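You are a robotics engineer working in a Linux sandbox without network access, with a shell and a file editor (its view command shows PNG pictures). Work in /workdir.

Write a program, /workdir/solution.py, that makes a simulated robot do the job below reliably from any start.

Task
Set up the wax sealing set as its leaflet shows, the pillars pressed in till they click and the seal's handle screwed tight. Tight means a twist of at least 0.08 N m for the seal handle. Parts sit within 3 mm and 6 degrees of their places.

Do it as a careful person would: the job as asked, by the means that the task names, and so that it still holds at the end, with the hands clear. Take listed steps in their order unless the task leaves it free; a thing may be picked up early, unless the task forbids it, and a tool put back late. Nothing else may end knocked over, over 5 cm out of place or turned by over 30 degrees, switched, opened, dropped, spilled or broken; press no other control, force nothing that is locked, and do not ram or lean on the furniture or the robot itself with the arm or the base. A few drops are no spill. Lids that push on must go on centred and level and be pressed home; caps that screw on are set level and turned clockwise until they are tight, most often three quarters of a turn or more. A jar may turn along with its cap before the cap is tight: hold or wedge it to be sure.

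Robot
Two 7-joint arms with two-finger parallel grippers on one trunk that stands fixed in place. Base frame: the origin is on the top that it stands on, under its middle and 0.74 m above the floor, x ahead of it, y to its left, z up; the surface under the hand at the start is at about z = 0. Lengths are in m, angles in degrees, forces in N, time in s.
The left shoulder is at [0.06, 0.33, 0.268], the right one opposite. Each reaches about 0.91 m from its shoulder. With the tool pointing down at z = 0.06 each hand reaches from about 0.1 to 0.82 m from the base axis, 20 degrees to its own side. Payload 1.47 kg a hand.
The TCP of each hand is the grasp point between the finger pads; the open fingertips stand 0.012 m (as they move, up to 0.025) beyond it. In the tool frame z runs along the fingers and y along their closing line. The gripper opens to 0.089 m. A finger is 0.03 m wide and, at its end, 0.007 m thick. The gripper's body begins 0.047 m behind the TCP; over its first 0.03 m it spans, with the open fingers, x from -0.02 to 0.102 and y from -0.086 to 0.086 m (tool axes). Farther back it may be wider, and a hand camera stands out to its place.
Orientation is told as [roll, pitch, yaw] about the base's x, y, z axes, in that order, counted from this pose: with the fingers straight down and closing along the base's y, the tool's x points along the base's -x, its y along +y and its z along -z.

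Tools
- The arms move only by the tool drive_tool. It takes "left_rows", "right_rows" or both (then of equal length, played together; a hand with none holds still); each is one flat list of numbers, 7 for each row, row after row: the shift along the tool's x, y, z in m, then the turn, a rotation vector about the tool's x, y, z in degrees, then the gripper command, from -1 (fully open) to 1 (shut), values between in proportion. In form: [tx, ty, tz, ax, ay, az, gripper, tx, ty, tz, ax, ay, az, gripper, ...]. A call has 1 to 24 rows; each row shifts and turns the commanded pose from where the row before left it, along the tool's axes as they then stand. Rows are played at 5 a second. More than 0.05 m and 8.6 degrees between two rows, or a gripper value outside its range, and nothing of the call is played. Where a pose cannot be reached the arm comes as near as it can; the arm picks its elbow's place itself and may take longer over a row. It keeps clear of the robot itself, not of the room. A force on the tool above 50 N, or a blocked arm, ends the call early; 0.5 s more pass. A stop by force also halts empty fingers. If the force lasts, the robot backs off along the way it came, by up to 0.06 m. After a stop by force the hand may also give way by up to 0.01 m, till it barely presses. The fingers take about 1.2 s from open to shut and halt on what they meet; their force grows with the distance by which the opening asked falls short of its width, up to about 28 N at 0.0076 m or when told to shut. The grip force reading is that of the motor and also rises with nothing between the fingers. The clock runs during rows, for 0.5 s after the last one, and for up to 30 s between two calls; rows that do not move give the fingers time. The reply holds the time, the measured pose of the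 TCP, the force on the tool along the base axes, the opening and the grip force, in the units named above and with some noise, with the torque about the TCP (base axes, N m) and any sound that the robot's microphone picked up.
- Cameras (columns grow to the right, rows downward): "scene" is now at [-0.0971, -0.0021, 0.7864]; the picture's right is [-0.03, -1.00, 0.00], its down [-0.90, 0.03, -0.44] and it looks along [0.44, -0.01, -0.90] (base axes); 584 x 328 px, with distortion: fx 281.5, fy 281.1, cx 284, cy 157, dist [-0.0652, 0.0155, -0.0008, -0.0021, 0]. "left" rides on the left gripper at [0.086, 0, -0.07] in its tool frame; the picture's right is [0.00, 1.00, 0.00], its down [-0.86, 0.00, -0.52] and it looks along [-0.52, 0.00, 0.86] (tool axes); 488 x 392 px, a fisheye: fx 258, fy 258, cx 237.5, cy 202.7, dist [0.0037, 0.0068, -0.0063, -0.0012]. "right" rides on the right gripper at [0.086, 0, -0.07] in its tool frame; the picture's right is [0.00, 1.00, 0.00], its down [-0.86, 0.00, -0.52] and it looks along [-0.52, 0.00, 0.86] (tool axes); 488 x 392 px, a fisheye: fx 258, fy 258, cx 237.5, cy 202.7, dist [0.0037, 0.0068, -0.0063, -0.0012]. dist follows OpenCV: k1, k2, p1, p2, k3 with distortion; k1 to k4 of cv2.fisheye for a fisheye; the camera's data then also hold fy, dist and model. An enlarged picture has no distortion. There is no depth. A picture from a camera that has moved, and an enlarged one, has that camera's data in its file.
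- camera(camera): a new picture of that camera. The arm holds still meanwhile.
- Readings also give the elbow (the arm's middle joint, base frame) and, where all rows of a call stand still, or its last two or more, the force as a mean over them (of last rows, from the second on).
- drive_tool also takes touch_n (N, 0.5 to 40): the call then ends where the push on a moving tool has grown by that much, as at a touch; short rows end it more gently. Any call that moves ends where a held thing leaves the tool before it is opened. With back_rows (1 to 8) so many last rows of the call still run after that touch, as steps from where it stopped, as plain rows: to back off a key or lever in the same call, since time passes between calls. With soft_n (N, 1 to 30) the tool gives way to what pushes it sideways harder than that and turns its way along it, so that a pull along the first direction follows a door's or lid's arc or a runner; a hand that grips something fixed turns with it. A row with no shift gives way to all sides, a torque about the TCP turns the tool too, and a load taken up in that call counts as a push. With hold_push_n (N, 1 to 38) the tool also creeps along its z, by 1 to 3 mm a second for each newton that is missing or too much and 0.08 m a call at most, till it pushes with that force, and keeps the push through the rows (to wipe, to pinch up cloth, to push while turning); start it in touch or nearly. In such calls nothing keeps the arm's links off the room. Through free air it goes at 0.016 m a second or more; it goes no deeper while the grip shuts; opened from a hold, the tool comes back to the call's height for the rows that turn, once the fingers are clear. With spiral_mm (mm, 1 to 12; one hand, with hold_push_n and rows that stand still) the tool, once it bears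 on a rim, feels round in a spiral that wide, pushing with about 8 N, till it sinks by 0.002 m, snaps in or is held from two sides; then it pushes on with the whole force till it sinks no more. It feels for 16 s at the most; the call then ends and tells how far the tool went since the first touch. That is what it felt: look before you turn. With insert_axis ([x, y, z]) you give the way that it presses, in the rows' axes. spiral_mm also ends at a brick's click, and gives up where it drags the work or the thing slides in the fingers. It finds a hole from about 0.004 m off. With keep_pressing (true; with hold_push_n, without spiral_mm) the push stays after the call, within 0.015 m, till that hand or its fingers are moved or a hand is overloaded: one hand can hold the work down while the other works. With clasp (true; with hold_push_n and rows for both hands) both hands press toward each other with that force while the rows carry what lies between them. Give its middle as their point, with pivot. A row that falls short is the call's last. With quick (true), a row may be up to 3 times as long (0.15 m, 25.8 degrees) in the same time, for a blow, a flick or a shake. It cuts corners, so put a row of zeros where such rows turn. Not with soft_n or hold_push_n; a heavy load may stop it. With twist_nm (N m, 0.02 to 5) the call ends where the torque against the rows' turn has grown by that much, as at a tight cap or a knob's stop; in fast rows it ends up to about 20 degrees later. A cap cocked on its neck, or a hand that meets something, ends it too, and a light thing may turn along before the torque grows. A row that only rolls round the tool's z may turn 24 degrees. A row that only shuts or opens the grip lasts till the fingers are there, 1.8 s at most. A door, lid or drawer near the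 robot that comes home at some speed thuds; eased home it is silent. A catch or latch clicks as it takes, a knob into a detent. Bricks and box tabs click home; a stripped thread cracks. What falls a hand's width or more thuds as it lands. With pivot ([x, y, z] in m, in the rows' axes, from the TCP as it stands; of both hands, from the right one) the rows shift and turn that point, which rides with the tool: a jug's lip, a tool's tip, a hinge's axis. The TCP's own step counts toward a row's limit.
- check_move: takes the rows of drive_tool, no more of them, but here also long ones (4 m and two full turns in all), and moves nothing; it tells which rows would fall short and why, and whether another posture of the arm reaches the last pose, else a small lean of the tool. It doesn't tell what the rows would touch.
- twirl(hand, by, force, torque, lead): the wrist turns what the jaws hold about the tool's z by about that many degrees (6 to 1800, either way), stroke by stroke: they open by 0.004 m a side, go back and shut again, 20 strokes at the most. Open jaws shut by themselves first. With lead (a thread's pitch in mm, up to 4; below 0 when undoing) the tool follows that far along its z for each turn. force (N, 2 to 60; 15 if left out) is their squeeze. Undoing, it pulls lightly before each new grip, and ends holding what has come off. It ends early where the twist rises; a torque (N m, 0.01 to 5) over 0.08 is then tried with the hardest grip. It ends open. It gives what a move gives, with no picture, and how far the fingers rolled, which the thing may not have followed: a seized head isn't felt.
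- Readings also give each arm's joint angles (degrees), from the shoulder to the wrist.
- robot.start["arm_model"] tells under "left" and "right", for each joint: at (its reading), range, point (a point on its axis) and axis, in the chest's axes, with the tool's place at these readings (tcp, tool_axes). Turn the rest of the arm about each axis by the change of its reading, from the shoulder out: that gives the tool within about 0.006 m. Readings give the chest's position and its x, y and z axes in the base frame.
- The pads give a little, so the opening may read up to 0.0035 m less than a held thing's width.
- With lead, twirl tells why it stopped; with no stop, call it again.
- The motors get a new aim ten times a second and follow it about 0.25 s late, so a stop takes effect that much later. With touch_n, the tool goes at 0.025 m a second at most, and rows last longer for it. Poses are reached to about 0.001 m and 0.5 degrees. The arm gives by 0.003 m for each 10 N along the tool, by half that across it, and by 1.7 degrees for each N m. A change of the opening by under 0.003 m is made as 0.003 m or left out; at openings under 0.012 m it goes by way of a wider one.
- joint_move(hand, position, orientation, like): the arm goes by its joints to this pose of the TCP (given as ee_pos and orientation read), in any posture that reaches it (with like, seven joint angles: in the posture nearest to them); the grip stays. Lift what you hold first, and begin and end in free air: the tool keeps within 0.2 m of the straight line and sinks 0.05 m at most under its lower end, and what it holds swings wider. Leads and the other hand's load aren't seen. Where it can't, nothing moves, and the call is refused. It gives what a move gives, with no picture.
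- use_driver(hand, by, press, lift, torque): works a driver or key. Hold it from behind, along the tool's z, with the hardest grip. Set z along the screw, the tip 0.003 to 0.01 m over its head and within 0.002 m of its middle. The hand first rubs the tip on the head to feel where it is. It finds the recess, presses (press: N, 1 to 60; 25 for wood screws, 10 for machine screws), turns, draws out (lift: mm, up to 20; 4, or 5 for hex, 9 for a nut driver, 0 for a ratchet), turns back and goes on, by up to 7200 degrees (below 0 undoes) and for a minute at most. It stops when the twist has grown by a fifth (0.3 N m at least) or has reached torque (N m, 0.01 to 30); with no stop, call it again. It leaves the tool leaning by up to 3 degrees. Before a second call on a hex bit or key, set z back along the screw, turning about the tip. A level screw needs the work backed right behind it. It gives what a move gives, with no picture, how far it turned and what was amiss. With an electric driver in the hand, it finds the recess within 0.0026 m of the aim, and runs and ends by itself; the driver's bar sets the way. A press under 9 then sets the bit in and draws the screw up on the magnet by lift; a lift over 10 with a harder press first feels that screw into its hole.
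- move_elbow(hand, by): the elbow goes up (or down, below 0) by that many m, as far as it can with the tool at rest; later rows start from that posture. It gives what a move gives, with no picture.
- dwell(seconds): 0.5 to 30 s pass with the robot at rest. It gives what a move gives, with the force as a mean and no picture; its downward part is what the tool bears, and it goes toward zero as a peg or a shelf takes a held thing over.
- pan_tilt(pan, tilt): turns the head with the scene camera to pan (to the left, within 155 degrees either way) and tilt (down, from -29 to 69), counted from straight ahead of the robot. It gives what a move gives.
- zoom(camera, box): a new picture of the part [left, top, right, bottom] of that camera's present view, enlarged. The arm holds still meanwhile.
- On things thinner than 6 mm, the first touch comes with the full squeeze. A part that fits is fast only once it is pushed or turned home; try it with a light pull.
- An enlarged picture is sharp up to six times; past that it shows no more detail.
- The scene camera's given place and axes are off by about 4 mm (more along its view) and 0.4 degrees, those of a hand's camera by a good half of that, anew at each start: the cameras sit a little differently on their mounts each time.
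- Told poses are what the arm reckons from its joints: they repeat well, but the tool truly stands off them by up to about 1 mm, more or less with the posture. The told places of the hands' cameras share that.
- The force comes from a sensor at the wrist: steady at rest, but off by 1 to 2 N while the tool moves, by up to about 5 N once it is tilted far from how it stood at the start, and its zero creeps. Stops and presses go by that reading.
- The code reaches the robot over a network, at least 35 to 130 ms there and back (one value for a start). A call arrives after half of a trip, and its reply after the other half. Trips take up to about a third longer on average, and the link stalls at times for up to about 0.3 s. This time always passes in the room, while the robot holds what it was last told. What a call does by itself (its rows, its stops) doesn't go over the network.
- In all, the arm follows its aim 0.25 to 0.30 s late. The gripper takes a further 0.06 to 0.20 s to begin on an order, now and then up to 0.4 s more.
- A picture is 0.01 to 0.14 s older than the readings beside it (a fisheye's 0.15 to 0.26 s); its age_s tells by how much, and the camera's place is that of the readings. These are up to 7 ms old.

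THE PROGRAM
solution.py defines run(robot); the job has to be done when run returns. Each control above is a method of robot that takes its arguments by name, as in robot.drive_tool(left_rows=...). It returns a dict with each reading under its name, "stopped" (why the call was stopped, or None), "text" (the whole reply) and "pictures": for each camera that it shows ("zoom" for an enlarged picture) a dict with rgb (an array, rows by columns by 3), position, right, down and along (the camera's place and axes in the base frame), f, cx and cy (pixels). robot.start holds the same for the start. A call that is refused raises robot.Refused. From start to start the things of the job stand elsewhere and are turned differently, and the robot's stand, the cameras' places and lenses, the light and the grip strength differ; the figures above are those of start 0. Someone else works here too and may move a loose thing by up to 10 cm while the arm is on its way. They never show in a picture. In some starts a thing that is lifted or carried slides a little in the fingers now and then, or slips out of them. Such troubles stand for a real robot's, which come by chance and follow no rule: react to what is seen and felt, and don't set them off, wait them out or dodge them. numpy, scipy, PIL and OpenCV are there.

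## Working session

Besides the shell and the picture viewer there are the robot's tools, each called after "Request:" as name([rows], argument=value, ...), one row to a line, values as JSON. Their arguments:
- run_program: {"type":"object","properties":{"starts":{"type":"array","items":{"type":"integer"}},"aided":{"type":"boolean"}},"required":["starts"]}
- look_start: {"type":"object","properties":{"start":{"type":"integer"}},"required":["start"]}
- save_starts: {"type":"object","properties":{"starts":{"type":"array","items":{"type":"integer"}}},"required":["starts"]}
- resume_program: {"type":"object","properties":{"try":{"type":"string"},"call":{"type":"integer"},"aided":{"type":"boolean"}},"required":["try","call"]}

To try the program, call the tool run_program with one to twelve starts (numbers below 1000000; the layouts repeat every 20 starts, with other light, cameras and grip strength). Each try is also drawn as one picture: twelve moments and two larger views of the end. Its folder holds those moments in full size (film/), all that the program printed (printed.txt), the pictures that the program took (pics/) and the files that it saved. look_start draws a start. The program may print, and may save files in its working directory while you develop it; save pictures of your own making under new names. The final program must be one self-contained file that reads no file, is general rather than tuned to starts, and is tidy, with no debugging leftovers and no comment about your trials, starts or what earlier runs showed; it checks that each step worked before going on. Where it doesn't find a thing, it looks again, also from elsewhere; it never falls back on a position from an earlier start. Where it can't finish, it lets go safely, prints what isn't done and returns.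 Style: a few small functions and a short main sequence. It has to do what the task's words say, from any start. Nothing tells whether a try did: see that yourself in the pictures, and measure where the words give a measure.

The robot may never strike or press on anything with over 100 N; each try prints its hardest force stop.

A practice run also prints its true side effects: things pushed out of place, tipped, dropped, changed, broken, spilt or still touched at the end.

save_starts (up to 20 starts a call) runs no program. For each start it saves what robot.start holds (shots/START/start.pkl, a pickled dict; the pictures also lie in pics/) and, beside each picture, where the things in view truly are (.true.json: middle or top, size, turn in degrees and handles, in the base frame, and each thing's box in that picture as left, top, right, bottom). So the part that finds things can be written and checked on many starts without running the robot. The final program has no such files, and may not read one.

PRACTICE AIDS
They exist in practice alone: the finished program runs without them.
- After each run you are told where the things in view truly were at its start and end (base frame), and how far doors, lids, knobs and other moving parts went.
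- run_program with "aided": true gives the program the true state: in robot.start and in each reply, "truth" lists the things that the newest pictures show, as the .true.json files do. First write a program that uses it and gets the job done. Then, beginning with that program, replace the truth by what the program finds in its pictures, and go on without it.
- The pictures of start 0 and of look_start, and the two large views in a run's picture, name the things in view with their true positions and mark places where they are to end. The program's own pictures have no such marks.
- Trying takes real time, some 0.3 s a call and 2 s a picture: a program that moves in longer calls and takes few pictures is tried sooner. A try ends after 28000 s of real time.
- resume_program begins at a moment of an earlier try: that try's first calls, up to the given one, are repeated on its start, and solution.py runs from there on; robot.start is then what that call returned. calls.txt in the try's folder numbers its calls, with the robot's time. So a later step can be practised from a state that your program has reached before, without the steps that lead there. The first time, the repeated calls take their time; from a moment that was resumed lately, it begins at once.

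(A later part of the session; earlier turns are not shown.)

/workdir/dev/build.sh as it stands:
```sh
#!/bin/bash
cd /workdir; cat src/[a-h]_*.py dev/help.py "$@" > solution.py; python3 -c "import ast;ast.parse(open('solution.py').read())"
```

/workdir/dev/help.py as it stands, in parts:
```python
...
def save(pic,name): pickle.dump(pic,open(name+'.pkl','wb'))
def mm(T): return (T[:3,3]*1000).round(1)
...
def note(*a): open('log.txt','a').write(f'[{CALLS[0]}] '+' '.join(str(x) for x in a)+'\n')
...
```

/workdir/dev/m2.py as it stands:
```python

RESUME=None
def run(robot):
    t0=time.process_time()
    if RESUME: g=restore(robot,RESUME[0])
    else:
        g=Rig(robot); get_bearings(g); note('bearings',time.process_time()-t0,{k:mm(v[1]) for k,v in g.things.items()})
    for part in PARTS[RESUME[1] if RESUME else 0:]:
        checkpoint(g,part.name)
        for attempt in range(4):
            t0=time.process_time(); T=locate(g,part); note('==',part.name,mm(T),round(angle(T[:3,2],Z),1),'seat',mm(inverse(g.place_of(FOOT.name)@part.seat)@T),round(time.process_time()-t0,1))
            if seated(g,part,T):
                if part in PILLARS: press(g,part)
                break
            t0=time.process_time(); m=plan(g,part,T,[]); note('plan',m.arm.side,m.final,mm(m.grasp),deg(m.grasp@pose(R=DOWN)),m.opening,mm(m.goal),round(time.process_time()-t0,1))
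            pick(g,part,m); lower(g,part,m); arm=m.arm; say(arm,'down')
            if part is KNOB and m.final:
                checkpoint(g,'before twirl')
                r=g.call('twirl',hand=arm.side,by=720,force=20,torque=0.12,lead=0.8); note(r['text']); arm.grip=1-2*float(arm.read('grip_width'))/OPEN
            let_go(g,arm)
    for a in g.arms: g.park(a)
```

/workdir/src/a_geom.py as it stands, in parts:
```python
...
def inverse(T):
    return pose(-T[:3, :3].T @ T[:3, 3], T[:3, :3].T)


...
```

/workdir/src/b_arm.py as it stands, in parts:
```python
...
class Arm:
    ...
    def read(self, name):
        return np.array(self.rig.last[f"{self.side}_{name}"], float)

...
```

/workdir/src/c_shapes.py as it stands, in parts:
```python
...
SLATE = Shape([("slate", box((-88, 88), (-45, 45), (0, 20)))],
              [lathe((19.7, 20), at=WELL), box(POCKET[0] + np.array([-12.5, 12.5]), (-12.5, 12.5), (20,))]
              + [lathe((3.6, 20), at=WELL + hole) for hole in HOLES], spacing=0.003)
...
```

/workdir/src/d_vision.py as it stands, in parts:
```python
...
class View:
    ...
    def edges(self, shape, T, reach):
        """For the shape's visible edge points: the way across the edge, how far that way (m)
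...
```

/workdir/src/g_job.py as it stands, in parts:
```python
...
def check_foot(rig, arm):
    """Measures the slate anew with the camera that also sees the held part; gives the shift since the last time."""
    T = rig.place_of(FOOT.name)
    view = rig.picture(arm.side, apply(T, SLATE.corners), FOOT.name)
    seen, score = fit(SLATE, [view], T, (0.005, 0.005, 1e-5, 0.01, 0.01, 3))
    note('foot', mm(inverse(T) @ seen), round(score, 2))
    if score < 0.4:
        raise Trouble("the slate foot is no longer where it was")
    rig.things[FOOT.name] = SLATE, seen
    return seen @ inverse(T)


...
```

```bash
cd /workdir; cut -c1-260 runs/020_start0/log.txt | tail -n +2
```

```text
[42] CHECKPOINT tea light
[49] == tea light [174.6 -66.5   8.8] 0.0 seat [107.8 -94.3 -14.2] 1.7
[49] plan left True [-0.   0.  31.2] [  0.   0. 165.] 0.055999999999999994 [271.4  39.   23. ] 1.6
[61] hold tea light [-0.5 -0.2 -0. ] 0.64 slid [ 0.3 -0.1 -1. ] [-0.7 -2.6  0. ] 0.6
[62] foot [-0.  -0.1 -0. ] 0.92
[65] touch [-0.3 -0.2  1. ]
[65]   down 109.0 z [0.2716, 0.0391, 0.0556] w 0.0374 F [0.2, -0.2, 0.2] M [0.05, 0.06, 0.0] stopped in row 11 (left hand): the force on the tool changed by as much as was asked; the 
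[79] == tea light [271.1  39.   24. ] 0.0 seat [ 0.1 -0.4  1. ] 1.7
[79] CHECKPOINT pillar 1
[88] == pillar 1 [354.9 137.9  14.2] 0.0 seat [-69.4  99.4  -7.7] 2.0
[88] plan right True [-0. -0. 59.] [ 0.  0. 60.] 0.03 [253.5  71.6  21.9] 0.4
[104] hold pillar 1 [-0.1  1.1  0. ] 0.63 slid [-0.3  0.7  0.8] [ 0.8 -0.5  0. ] 0.67
[105] foot [-0.2  0.1  0. ] 0.93
[108] touch [ 0.1 -0.4  4.7]
[109] spiral [ 0.4  0.  -0.7] stopped in row 5 (right hand): it sank and bears again, or is held fro
[109]   down 184.2 z [0.2546, 0.0729, 0.0796] w 0.0121 F [-0.3, -0.2, 1.1] M [-0.01, 0.05, 0.02] stopped in row 5 (right hand): it sank and bears again, or is held from two sides; the com
[116] == pillar 1 [253.5  71.5  21.6] 0.0 seat [ 0.2  0.4 -0.3] 1.7
[130] HEARD snap drive_tool
[130] pressed 10 [-2.2 -2.3 24. ] [-0.8 -0.3  1.3] True
[132] CHECKPOINT pillar 2
[141] == pillar 2 [356.  183.   14.2] 0.0 seat [-113.6   62.3   -7.7] 1.8
[141] plan left True [-0.  0. 59.] [  0.   0. 180.] 0.03 [291.1  70.8  21.9] 0.3
[154] hold pillar 2 [-0.3 -0.1  0. ] 0.66 slid [-0.7 -0.1 -0.2] [ 0.   1.3 -0. ] 0.72
[155] foot [ 0.1  0.2 -0. ] 0.91
[158] touch [ 0.6 -0.2  5. ]
[159] spiral [-0.8 -0.  -0.9] stopped in row 5 (left hand): it sank and bears again, or is held from
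[159]   down 264.3 z [0.2919, 0.0717, 0.0799] w 0.0121 F [0.6, -0.4, 1.2] M [0.14, 0.17, 0.0] stopped in row 5 (left hand): it sank and bears again, or is held from two sides; the comm
[168] == pillar 2 [292.2  70.4  22.2] 0.0 seat [0.1 0.5 0.3] 1.8
[181] HEARD snap drive_tool
[181] pressed 9 [-1.3  0.  23.3] [ 0.3 -0.1  1.4] True
[183] CHECKPOINT pillar 3
[190] == pillar 3 [357.3 228.1  14.1] 0.0 seat [-223.5   98.8   -7.8] 1.5
[190] plan left True [-0.  0. 59.] [0. 0. 0.] 0.03 [251.8   7.7  22. ] 0.3
[204] hold pillar 3 [ 0.6  0.7 -0. ] 0.7 slid [0.4 0.6 0.1] [-0.  -0.8  0. ] 0.7
[205] foot [ 0.4  0.2 -0. ] 0.88
[208] touch [-0.6  0.3  4.9]
[209] spiral [ 1.2  0.4 -1.1] stopped in row 5 (left hand): it sank and bears again, or is held from
[209]   down 341.6 z [0.2511, 0.0079, 0.0796] w 0.0121 F [0.7, -0.3, 0.9] M [0.09, 0.17, 0.01] stopped in row 5 (left hand): it sank and bears again, or is held from two sides; the comm
[218] == pillar 3 [251.9   7.4  21.4] 0.0 seat [-0.1 -0.1 -0.5] 1.6
[234] HEARD snap drive_tool
[234] pressed 11 [-1.3  1.1 27.7] [-0.1 -0.2  1.3] True
[236] CHECKPOINT pillar 4
[246] == pillar 4 [359.  273.3  15.1] 0.0 seat [-269.1   61.1   -6.8] 1.5
[246] plan left True [-0.  0. 59.] [0. 0. 0.] 0.03 [290.    6.1  22. ] 0.3
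[258] hold pillar 4 [0.8 0.1 0. ] 0.64 slid [0.6 0.1 0.4] [-0.  -1.1 -0. ] 0.7
[259] foot [-0.1 -0.3  0. ] 0.93
[262] touch [-0.   0.1  0.4]
[262]   down 416.9 z [0.2907, 0.0059, 0.0816] w 0.0121 F [0.5, -0.6, -0.6] M [0.08, 0.12, 0.01] stopped in row 12 (left hand): the force on the tool changed by as much as was asked; the 
[271] == pillar 4 [290.4   6.1  21.6] 0.0 seat [ 0.   0.7 -0.4] 1.9
[289] HEARD snap drive_tool
[289] pressed 11 [-1.3  2.3 26.4] [0.8 0.2 1.6] True
[291] CHECKPOINT stove plate
[307] == stove plate [257.8 240.   16.1] 0.0 seat [-200.7  -20.   -61.8] 1.9
[307] plan right True [-0.   0.  15.7] [0. 0. 0.] 0.074 [271.7  38.8  78. ] 0.0
[323] hold stove plate [ 0.2  0.3 -0. ] 0.79 slid [0.  0.3 0.1] [ 0. -0.  0.] 0.79
[324] foot [0.1 0.  0. ] 0.39
```

```bash
cd /workdir; ls runs/020_start0/pics | tail -6; ls runs/020_start0; python3 -c "
from PIL import Image
import glob
f=sorted(glob.glob('runs/020_start0/pics/*.png'))[-2:]
ims=[Image.open(x) for x in f]; print([i.size for i in ims])
W=sum(i.size[0] for i in ims); H=max(i.size[1] for i in ims)
o=Image.new('RGB',(W,H)); x=0
for i in ims: o.paste(i,(x,0)); x+=i.size[0]
o.save('/tmp/a.png')"
```

```text
353_zoom.json
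353_zoom.png
364_zoom.json
364_zoom.png
365_zoom.json
365_zoom.png
calls.txt
ck_132.pkl
ck_183.pkl
ck_236.pkl
ck_291.pkl
ck_42.pkl
ck_79.pkl
film
film.png
log.txt
pics
printed.txt
solution.py
[(488, 488), (488, 488)]
```

View /tmp/a.png

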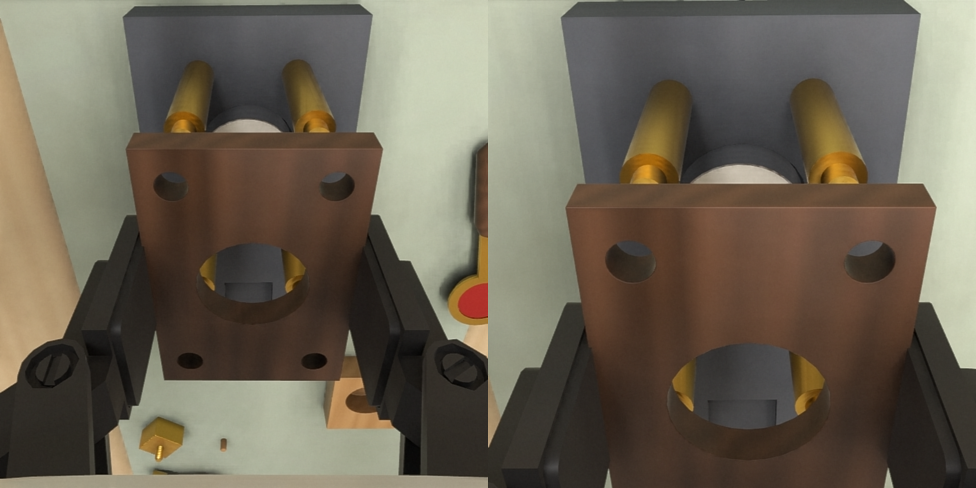

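```bash
cd /workdir; python3 - <<'EOF'
p='src/g_job.py'; s=open(p).read()
s=s.replace("""    note('foot', mm(inverse(T) @ seen), round(score, 2))
    if score < 0.4:""","""    in_sight = view.edges(SLATE, seen, 0.001)[4].sum()
    note('foot', mm(inverse(T) @ seen), round(score, 2), round(in_sight, 2))
    if score < 0.6 * in_sight:""")
open(p,'w').write(s)
EOF
sed -i "s#^RESUME=.*#RESUME=('/workdir/runs/020_start0/ck_291.pkl',5)#" dev/m2.py; dev/build.sh dev/m2.py; sed -n 288,294p runs/020_start0/calls.txt; tail -3 runs/020_start0/calls.txt
```

```text
288 452.3 s drive_tool
289 453.5 s drive_tool
290 455.2 s drive_tool
291 456.4 s drive_tool
292 457.8 s drive_tool
293 459.2 s joint_move
294 461.0 s drive_tool
322 504.1 s drive_tool
323 504.2 s zoom
324 504.5 s zoom
```

Request:
resume_program(try="020_start0", call=291)

```text
start 0: the program ran to its end; ended at 925 s after 224 calls; force stops 0; side effects: none; picture: runs/021_start0/film.png
truly, at the start (base frame, m): slate foot middle [0.27, 0.006, 0.018], turned -92.0 degrees; tea light middle [0.174, -0.065, 0.016], turned 78.0 degrees; stove plate middle [0.257, 0.241, 0.02], turned -92.0 degrees; melting spoon middle [0.394, -0.027, 0.015], turned 100.0 degrees; seal die middle [0.198, -0.214, 0.02], turned -129.0 degrees; brass pillar middle [0.357, 0.274, 0.046], turned -92.0 degrees; brass pillar middle [0.356, 0.229, 0.046], turned -92.0 degrees; brass pillar middle [0.355, 0.184, 0.046], turned -92.0 degrees; brass pillar middle [0.354, 0.139, 0.046], turned -92.0 degrees; seal handle middle [0.212, -0.288, 0.019], turned 165.0 degrees; sealing leaflet middle [0.558, 0.049, 0.133], turned -89.0 degrees; sealing project board middle [0.29, 0.006, 0.012], turned -92.0 degrees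; painting cloth middle [0.311, 0.507, 0.02], its own corners [[0.293, 0.504, 0.001], [0.252, 0.426, 0.007], [0.356, 0.477, 0.001], [0.405, 0.613, 0.018]], 29% lying open
truly, at the end (base frame, m): slate foot middle [0.268, 0.006, 0.018], turned -93.0 degrees; tea light middle [0.27, 0.04, 0.031], turned 159.0 degrees; stove plate middle [0.27, 0.04, 0.08], turned -93.0 degrees; melting spoon middle [0.272, 0.079, 0.083], turned 87.0 degrees; seal die middle [0.265, -0.052, 0.036], turned -96.0 degrees; brass pillar middle [0.287, 0.007, 0.052], turned -93.0 degrees; brass pillar middle [0.249, 0.009, 0.052], turned -102.0 degrees; brass pillar middle [0.291, 0.071, 0.052], turned 175.0 degrees; brass pillar middle [0.253, 0.073, 0.052], turned -95.0 degrees; seal handle middle [0.265, -0.052, 0.073], turned -84.0 degrees; painting cloth middle [0.311, 0.507, 0.02], its own corners [[0.293, 0.504, 0.001], [0.252, 0.426, 0.007], [0.356, 0.477, 0.001], [0.405, 0.613, 0.018]], 29% lying open
```

```bash
cd /workdir; cut -c1-260 runs/021_start0/log.txt
```

```text
[291] CHECKPOINT stove plate
[307] == stove plate [257.8 240.1  16.6] 0.0 seat [-200.8  -20.1  -61.4] 2.2
[307] plan right True [-0.   0.  15.7] [0. 0. 0.] 0.074 [271.7  38.8  78. ] 0.1
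[323] hold stove plate [0.5 0.5 0. ] 0.78 slid [-0.   0.3  0.5] [0.  0.3 0. ] 0.7
[324] foot [0.1 0.3 0. ] 0.38 0.44
[327] touch [-0.2  0.3 -1.4]
[327]   down 510.8 z [0.2716, 0.0395, 0.0923] w 0.0562 F [0.6, -0.4, 0.7] M [0.07, 0.13, 0.02] stopped in row 14 (right hand): the force on the tool changed by as much as was asked; the
[334] == stove plate [271.8  38.9  76.4] 0.0 seat [-0.2  0.1 -1.6] 2.7
[334] CHECKPOINT spoon
[338] == spoon [400.6 -68.2   9. ] 4.2 seat [-103.8 -131.3  -66. ] 3.9
[338] plan right True [72.   0.  32.9] [ 0.  -7.5  0. ] 0.03 [271.7  38.7  75. ] 0.4
[349] hold spoon [-0.2 -0.3 -0. ] 0.86 slid [-0.1 -0.3 -0.1] [-0.   0.1  0. ] 0.86
[350] foot [-0.   0.2 -0. ] 0.27 0.29
[353] touch [-0.3 -0.3 -0.4]
[353]   down 559.1 z [0.2735, 0.1107, 0.1071] w 0.0129 F [0.9, -0.2, 0.1] M [0.03, 0.15, 0.03] 
[361] == spoon [272.6  38.3  74.4] 0.0 seat [-0.4 -0.7 -0.6] 5.8
[361] CHECKPOINT die
[370] == die [ 198.2 -215.5    8.1] 0.0 seat [163.8 -67.8 -14.9] 2.0
[370] plan left False [-2.4  0.  29.6] [-23.5   0.  178.5] 0.041999999999999996 [381.    2.1   7.9] 1.2
[385] hold die [-0.2 -0.  -0. ] 0.71 slid [0.7 0.  0.7] [ 0.  -3.4 -0. ] 0.81
[388] touch [-0.2 -0.4  0.1]
[388]   down 629.6 z [0.3789, 0.0018, 0.0371] w 0.0242 F [0.7, -0.4, -0.8] M [0.08, 0.1, 0.02] stopped in row 7 (left hand): the force on the tool changed by as much as was asked; the c
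[395] == die [381.6   1.2   8.5] 0.0 seat [-57.1 110.5 -14.4] 1.9
[395] plan left True [ 0.   0.  31.5] [ -0.  -0. -90.] 0.041999999999999996 [269.8 -53.3  23. ] 0.3
[409] hold die [ 0.  -0.2 -0. ] 0.81 slid [ 0.   0.1 -0. ] [ 0.7 -0.  -0. ] 0.82
[410] foot [ 0.3 -0.2  0. ] 0.33 0.37
[413] touch [-0.  -0.9  5.2]
[414] spiral [-5.5  1.   1.5] None
[414]   down 682.2 z [0.264, -0.0524, 0.0567] w 0.0242 F [-4.1, -6.8, 4.9] M [-0.03, 0.26, 0.14] 
[424] == die [264.5 -52.7  24. ] 0.0 seat [-0.8 -4.7  1. ] 2.2
[424] plan left True [ 0.  -0.  31.5] [  0.   0. 180.] 0.041999999999999996 [269.2 -53.6  23. ] 0.2
[438] hold die [-0.3  0.   0. ] 0.83 slid [0.1 0.  0.2] [-0.  -0.6 -0. ] 0.83
[439] foot [-0.8 -2.2 -0. ] 0.32 0.35
[442] touch [-0.   0.1  4. ]
[443] spiral [-0.8  0.8  1. ] stopped in row 5 (left hand): it sank and bears again, or is held from
[443]   down 738.9 z [0.2639, -0.0537, 0.0554] w 0.0242 F [0.7, -0.2, -1.0] M [0.12, 0.24, -0.01] stopped in row 5 (left hand): it sank and bears again, or is held from two sides; the comm
[450] == die [264.7 -53.4  23.8] 0.0 seat [ 0.8 -0.2  0.9] 1.9
[450] CHECKPOINT handle
[454] == handle [ 180.  -281.4   15. ] 82.7 seat [233.8 -69.7 -21.5] 2.4
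[454] plan right False [-17.5   0.   58. ] [-68.9   0.  166.3] 0.042499999999999996 [381.    2.1   7.9] 0.6
[470] hold handle [-1.6 -0.7  0. ] 0.95 slid [ 2.1 -0.7 -0.6] [ 0.  -3.6  0. ] 0.96
[473] touch [-0.5  0.3 -0.6]
[473]   down 794.2 z [0.38, -0.0135, 0.0669] w 0.025 F [1.3, 0.4, 1.0] M [-0.07, 0.15, 0.13] stopped in row 7 (right hand): the force on the tool changed by as much as was asked; the 
[480] == handle [380.1  -2.1   8.6] 0.0 seat [-58.  111.6 -27.8] 2.5
[480] plan left True [-0. -0. 65.] [ 0.  0. 45.] 0.042499999999999996 [264.9 -52.6  36.5] 0.2
[494] hold handle [0.4 0.2 0. ] 0.61 slid [0.2 0.1 0.4] [ 0.3 -0.3  0. ] 0.61
[495] foot [ 0.5 -0.2 -0. ] 0.87 1.0
[498] touch [-1.1 -0.5  6.3]
[499] spiral [-2.1  1.8  3.5] None
[499]   down 855.4 z [0.2649, -0.0562, 0.1048] w 0.025 F [1.5, 3.5, 7.9] M [0.35, 0.12, -0.01] 
[499] CHECKPOINT before twirl
[500] time_s: 896.9
left_ee_pos: [0.2644, -0.0531, 0.1038]
left_orientation: [0.8, 0.3, -4.6]
left_wrist_force: [1.3, -0.7, -1.9]
left_mean force: [1.19, -0.56, -2.07]
left_ft_torque: [0.11, 0.22, 0.0]
left_grip_width: 0.0371
left_gripper_force: 0.1
left_joint angles: [31.7, 5.4, 30.5, 133.6, -4.4, 42.6, -119.3]
left_elbow: [0.108, 0.269, 0.5549]
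right_ee_pos: [0.4195, -0.3801, 0.3996]
right_orientation: [-0.1, -0.3, -179.8]
right_wrist_force: [0.8, 0.5, 0.8]
right_mean force: [0.91, 0.45, 0.72]
right_ft_torque: [-0.08, 0.12, -0.01]
right_grip_width: 0.0889
right_gripper_force: 0.1
right_joint angles: [-16.8, -20.5, 6.8, 108.9, 2.4, 91.7, -10.6]
right_elbow: [0.0099, -0.309, 0.5608]
chest position: [0.0001, 0.0001, 0.2679]
chest axes: [[1.0, 0.0, 0.0], [0.0, 1.0, 0.0], [0.0, 0.0, 1.0]]
head pan, tilt: [0.0, 65.1]
fingers rolled: 720.0
strokes: 5
[509] == handle [265.  -53.1  40.2] 0.0 seat [-0.1  0.2  3.7] 3.0
```

View /workdir/runs/021_start0/film.png

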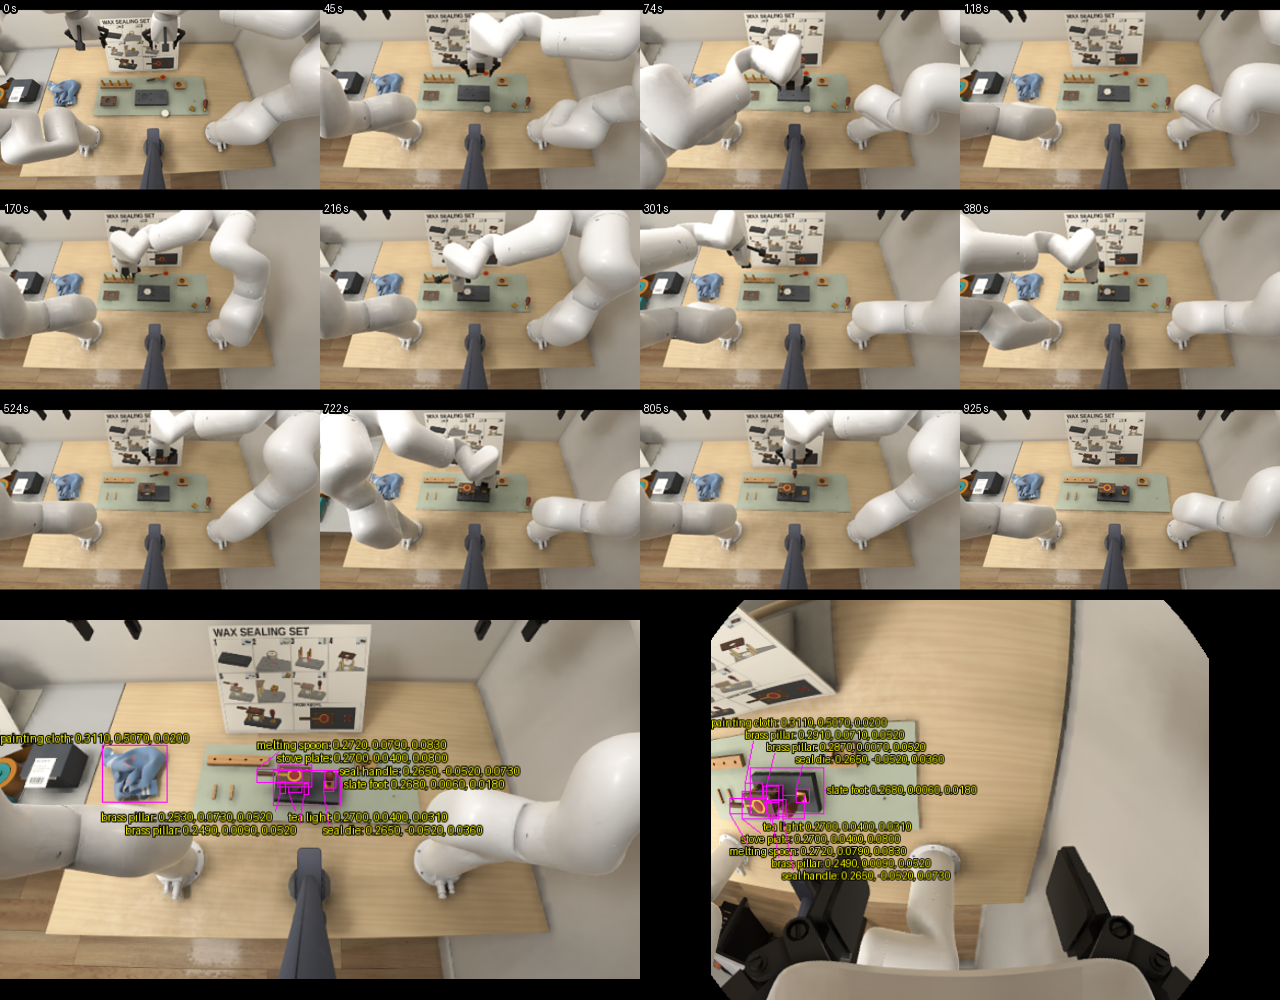

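```bash
cd /workdir; ls runs/021_start0 runs/021_start0/pics | head -60; tail -22 runs/021_start0/calls.txt; ls start0/pics; ls *.png dev/*.png 2>/dev/null | head -20
```

```text
runs/021_start0:
calls.txt
ck_291.pkl
ck_334.pkl
ck_361.pkl
ck_450.pkl
ck_499.pkl
film
film.png
log.txt
pics
printed.txt
solution.py

runs/021_start0/pics:
337_zoom.json
337_zoom.png
348_zoom.json
348_zoom.png
355_zoom.json
355_zoom.png
365_zoom.json
365_zoom.png
366_zoom.json
366_zoom.png
374_zoom.json
374_zoom.png
376_zoom.json
376_zoom.png
379_zoom.json
379_zoom.png
381_zoom.json
381_zoom.png
383_zoom.json
383_zoom.png
393_zoom.json
393_zoom.png
394_zoom.json
394_zoom.png
402_zoom.json
402_zoom.png
405_zoom.json
405_zoom.png
413_zoom.json
413_zoom.png
415_zoom.json
415_zoom.png
419_zoom.json
419_zoom.png
431_zoom.json
431_zoom.png
439_zoom.json
439_zoom.png
441_zoom.json
441_zoom.png
445_zoom.json
445_zoom.png
456_zoom.json
456_zoom.png
457_zoom.json
494 832.9 s zoom
495 833.2 s zoom
496 834.6 s drive_tool
497 835.7 s drive_tool
498 838.2 s drive_tool
499 855.4 s drive_tool
500 896.9 s twirl
501 898.2 s drive_tool
502 900.0 s drive_tool
503 901.4 s joint_move
504 902.6 s drive_tool
505 904.2 s drive_tool
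506 904.2 s zoom
507 909.8 s drive_tool
508 913.2 s drive_tool
509 913.3 s zoom
510 917.8 s drive_tool
511 918.9 s joint_move
512 920.3 s drive_tool
513 921.5 s joint_move
514 923.9 s drive_tool
515 925.0 s drive_tool
000_left.json
000_left.png
000_right.json
000_right.png
000_scene.json
000_scene.png
dev/m.png
dev/m2.png
```

```bash
cd /workdir; cat > dev/last.py <<'EOF'
import sys,glob
from PIL import Image
run=sys.argv[1]; a=int(sys.argv[2]); b=int(sys.argv[3]) if len(sys.argv)>3 else None
f=sorted(glob.glob(f'/workdir/runs/{run}/pics/*.png'))[a:b]; print([x[-13:] for x in f])
ims=[Image.open(x).convert('RGB') for x in f]
n=min(len(ims),4); S=400
o=Image.new('RGB',(n*S,S*((len(ims)+n-1)//n)))
for k,i in enumerate(ims):
    i.thumbnail((S,S)); o.paste(i,(k%n*S,k//n*S))
o.save('/tmp/a.png')
EOF
python3 dev/last.py 021_start0 -4
cat > solution.py <<'EOF'
def run(robot):
    h='left'
    for i in range(3):
        L=robot.twirl(hand=h,by=720,force=20,torque=0.12,lead=0.8)
        print(L['stopped'],[l for l in L['text'].split('\n') if not l.startswith(('right','chest','head'))])
        if L['stopped']: break
EOF
```

```text
['/545_zoom.png', '/546_zoom.png', '/559_zoom.png', '/562_zoom.png']
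```

View /tmp/a.png

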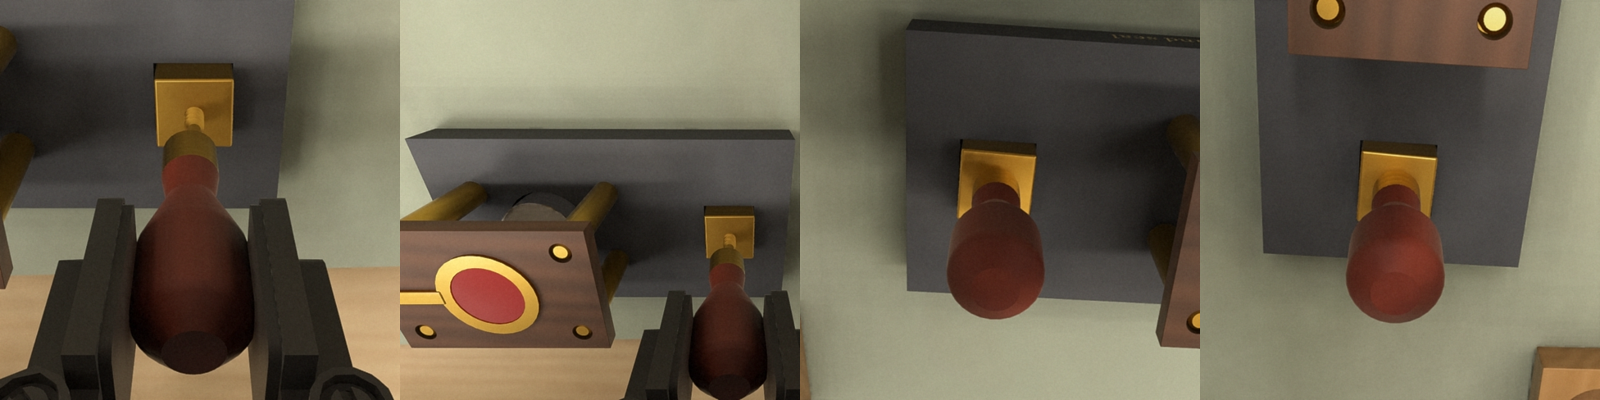

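Request:
resume_program(try="021_start0", call=500)

```text
start 0: the program ran to its end; ended at 956 s after 1 calls; force stops 0; side effects: none; picture: runs/022_start0/film.png
truly, at the start (base frame, m): slate foot middle [0.27, 0.006, 0.018], turned -92.0 degrees; tea light middle [0.174, -0.065, 0.016], turned 78.0 degrees; stove plate middle [0.257, 0.241, 0.02], turned -92.0 degrees; melting spoon middle [0.394, -0.027, 0.015], turned 100.0 degrees; seal die middle [0.198, -0.214, 0.02], turned -129.0 degrees; brass pillar middle [0.357, 0.274, 0.046], turned -92.0 degrees; brass pillar middle [0.356, 0.229, 0.046], turned -92.0 degrees; brass pillar middle [0.355, 0.184, 0.046], turned -92.0 degrees; brass pillar middle [0.354, 0.139, 0.046], turned -92.0 degrees; seal handle middle [0.212, -0.288, 0.019], turned 165.0 degrees; sealing leaflet middle [0.558, 0.049, 0.133], turned -89.0 degrees; sealing project board middle [0.29, 0.006, 0.012], turned -92.0 degrees; painting cloth middle [0.311, 0.507, 0.02], its own corners [[0.293, 0.504, 0.001], [0.252, 0.426, 0.007], [0.356, 0.477, 0.001], [0.405, 0.613, 0.018]], 29% lying open
truly, at the end (base frame, m): slate foot middle [0.268, 0.006, 0.018], turned -93.0 degrees; tea light middle [0.27, 0.04, 0.031], turned 159.0 degrees; stove plate middle [0.27, 0.04, 0.08], turned -94.0 degrees; melting spoon middle [0.272, 0.079, 0.083], turned 87.0 degrees; seal die middle [0.264, -0.052, 0.036], turned -94.0 degrees; brass pillar middle [0.287, 0.007, 0.052], turned -93.0 degrees; brass pillar middle [0.249, 0.009, 0.052], turned -102.0 degrees; brass pillar middle [0.291, 0.071, 0.052], turned 175.0 degrees; brass pillar middle [0.253, 0.073, 0.052], turned -95.0 degrees; seal handle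 middle [0.264, -0.052, 0.071], turned -82.0 degrees; sealing project board middle [0.29, 0.005, 0.012], turned -92.0 degrees; sealing leaflet middle [0.558, 0.049, 0.133], turned -89.0 degrees
the twist at the wrist rose to the torque asked for ['time_s: 956.2', 'left_ee_pos: [0.2645, -0.0537, 0.1025]', 'left_orientation: [0.5, -0.1, 54.9]', 'left_wrist_force: [1.5, -0.4, -2.1]', 'left_mean force: [1.32, -0.45, -2.2]', 'left_ft_torque: [0.07, 0.24, 0.01]', 'left_grip_width: 0.0363', 'left_gripper_force: 0.1', 'left_joint angles: [12.4, 7.3, 49.7, 133.8, -8.0, 42.2, -57.3]', 'left_elbow: [0.121, 0.2759, 0.5541]', 'fingers rolled: 683.0', 'strokes: 6', 'stopped: the twist at the wrist rose to the torque asked for']
```

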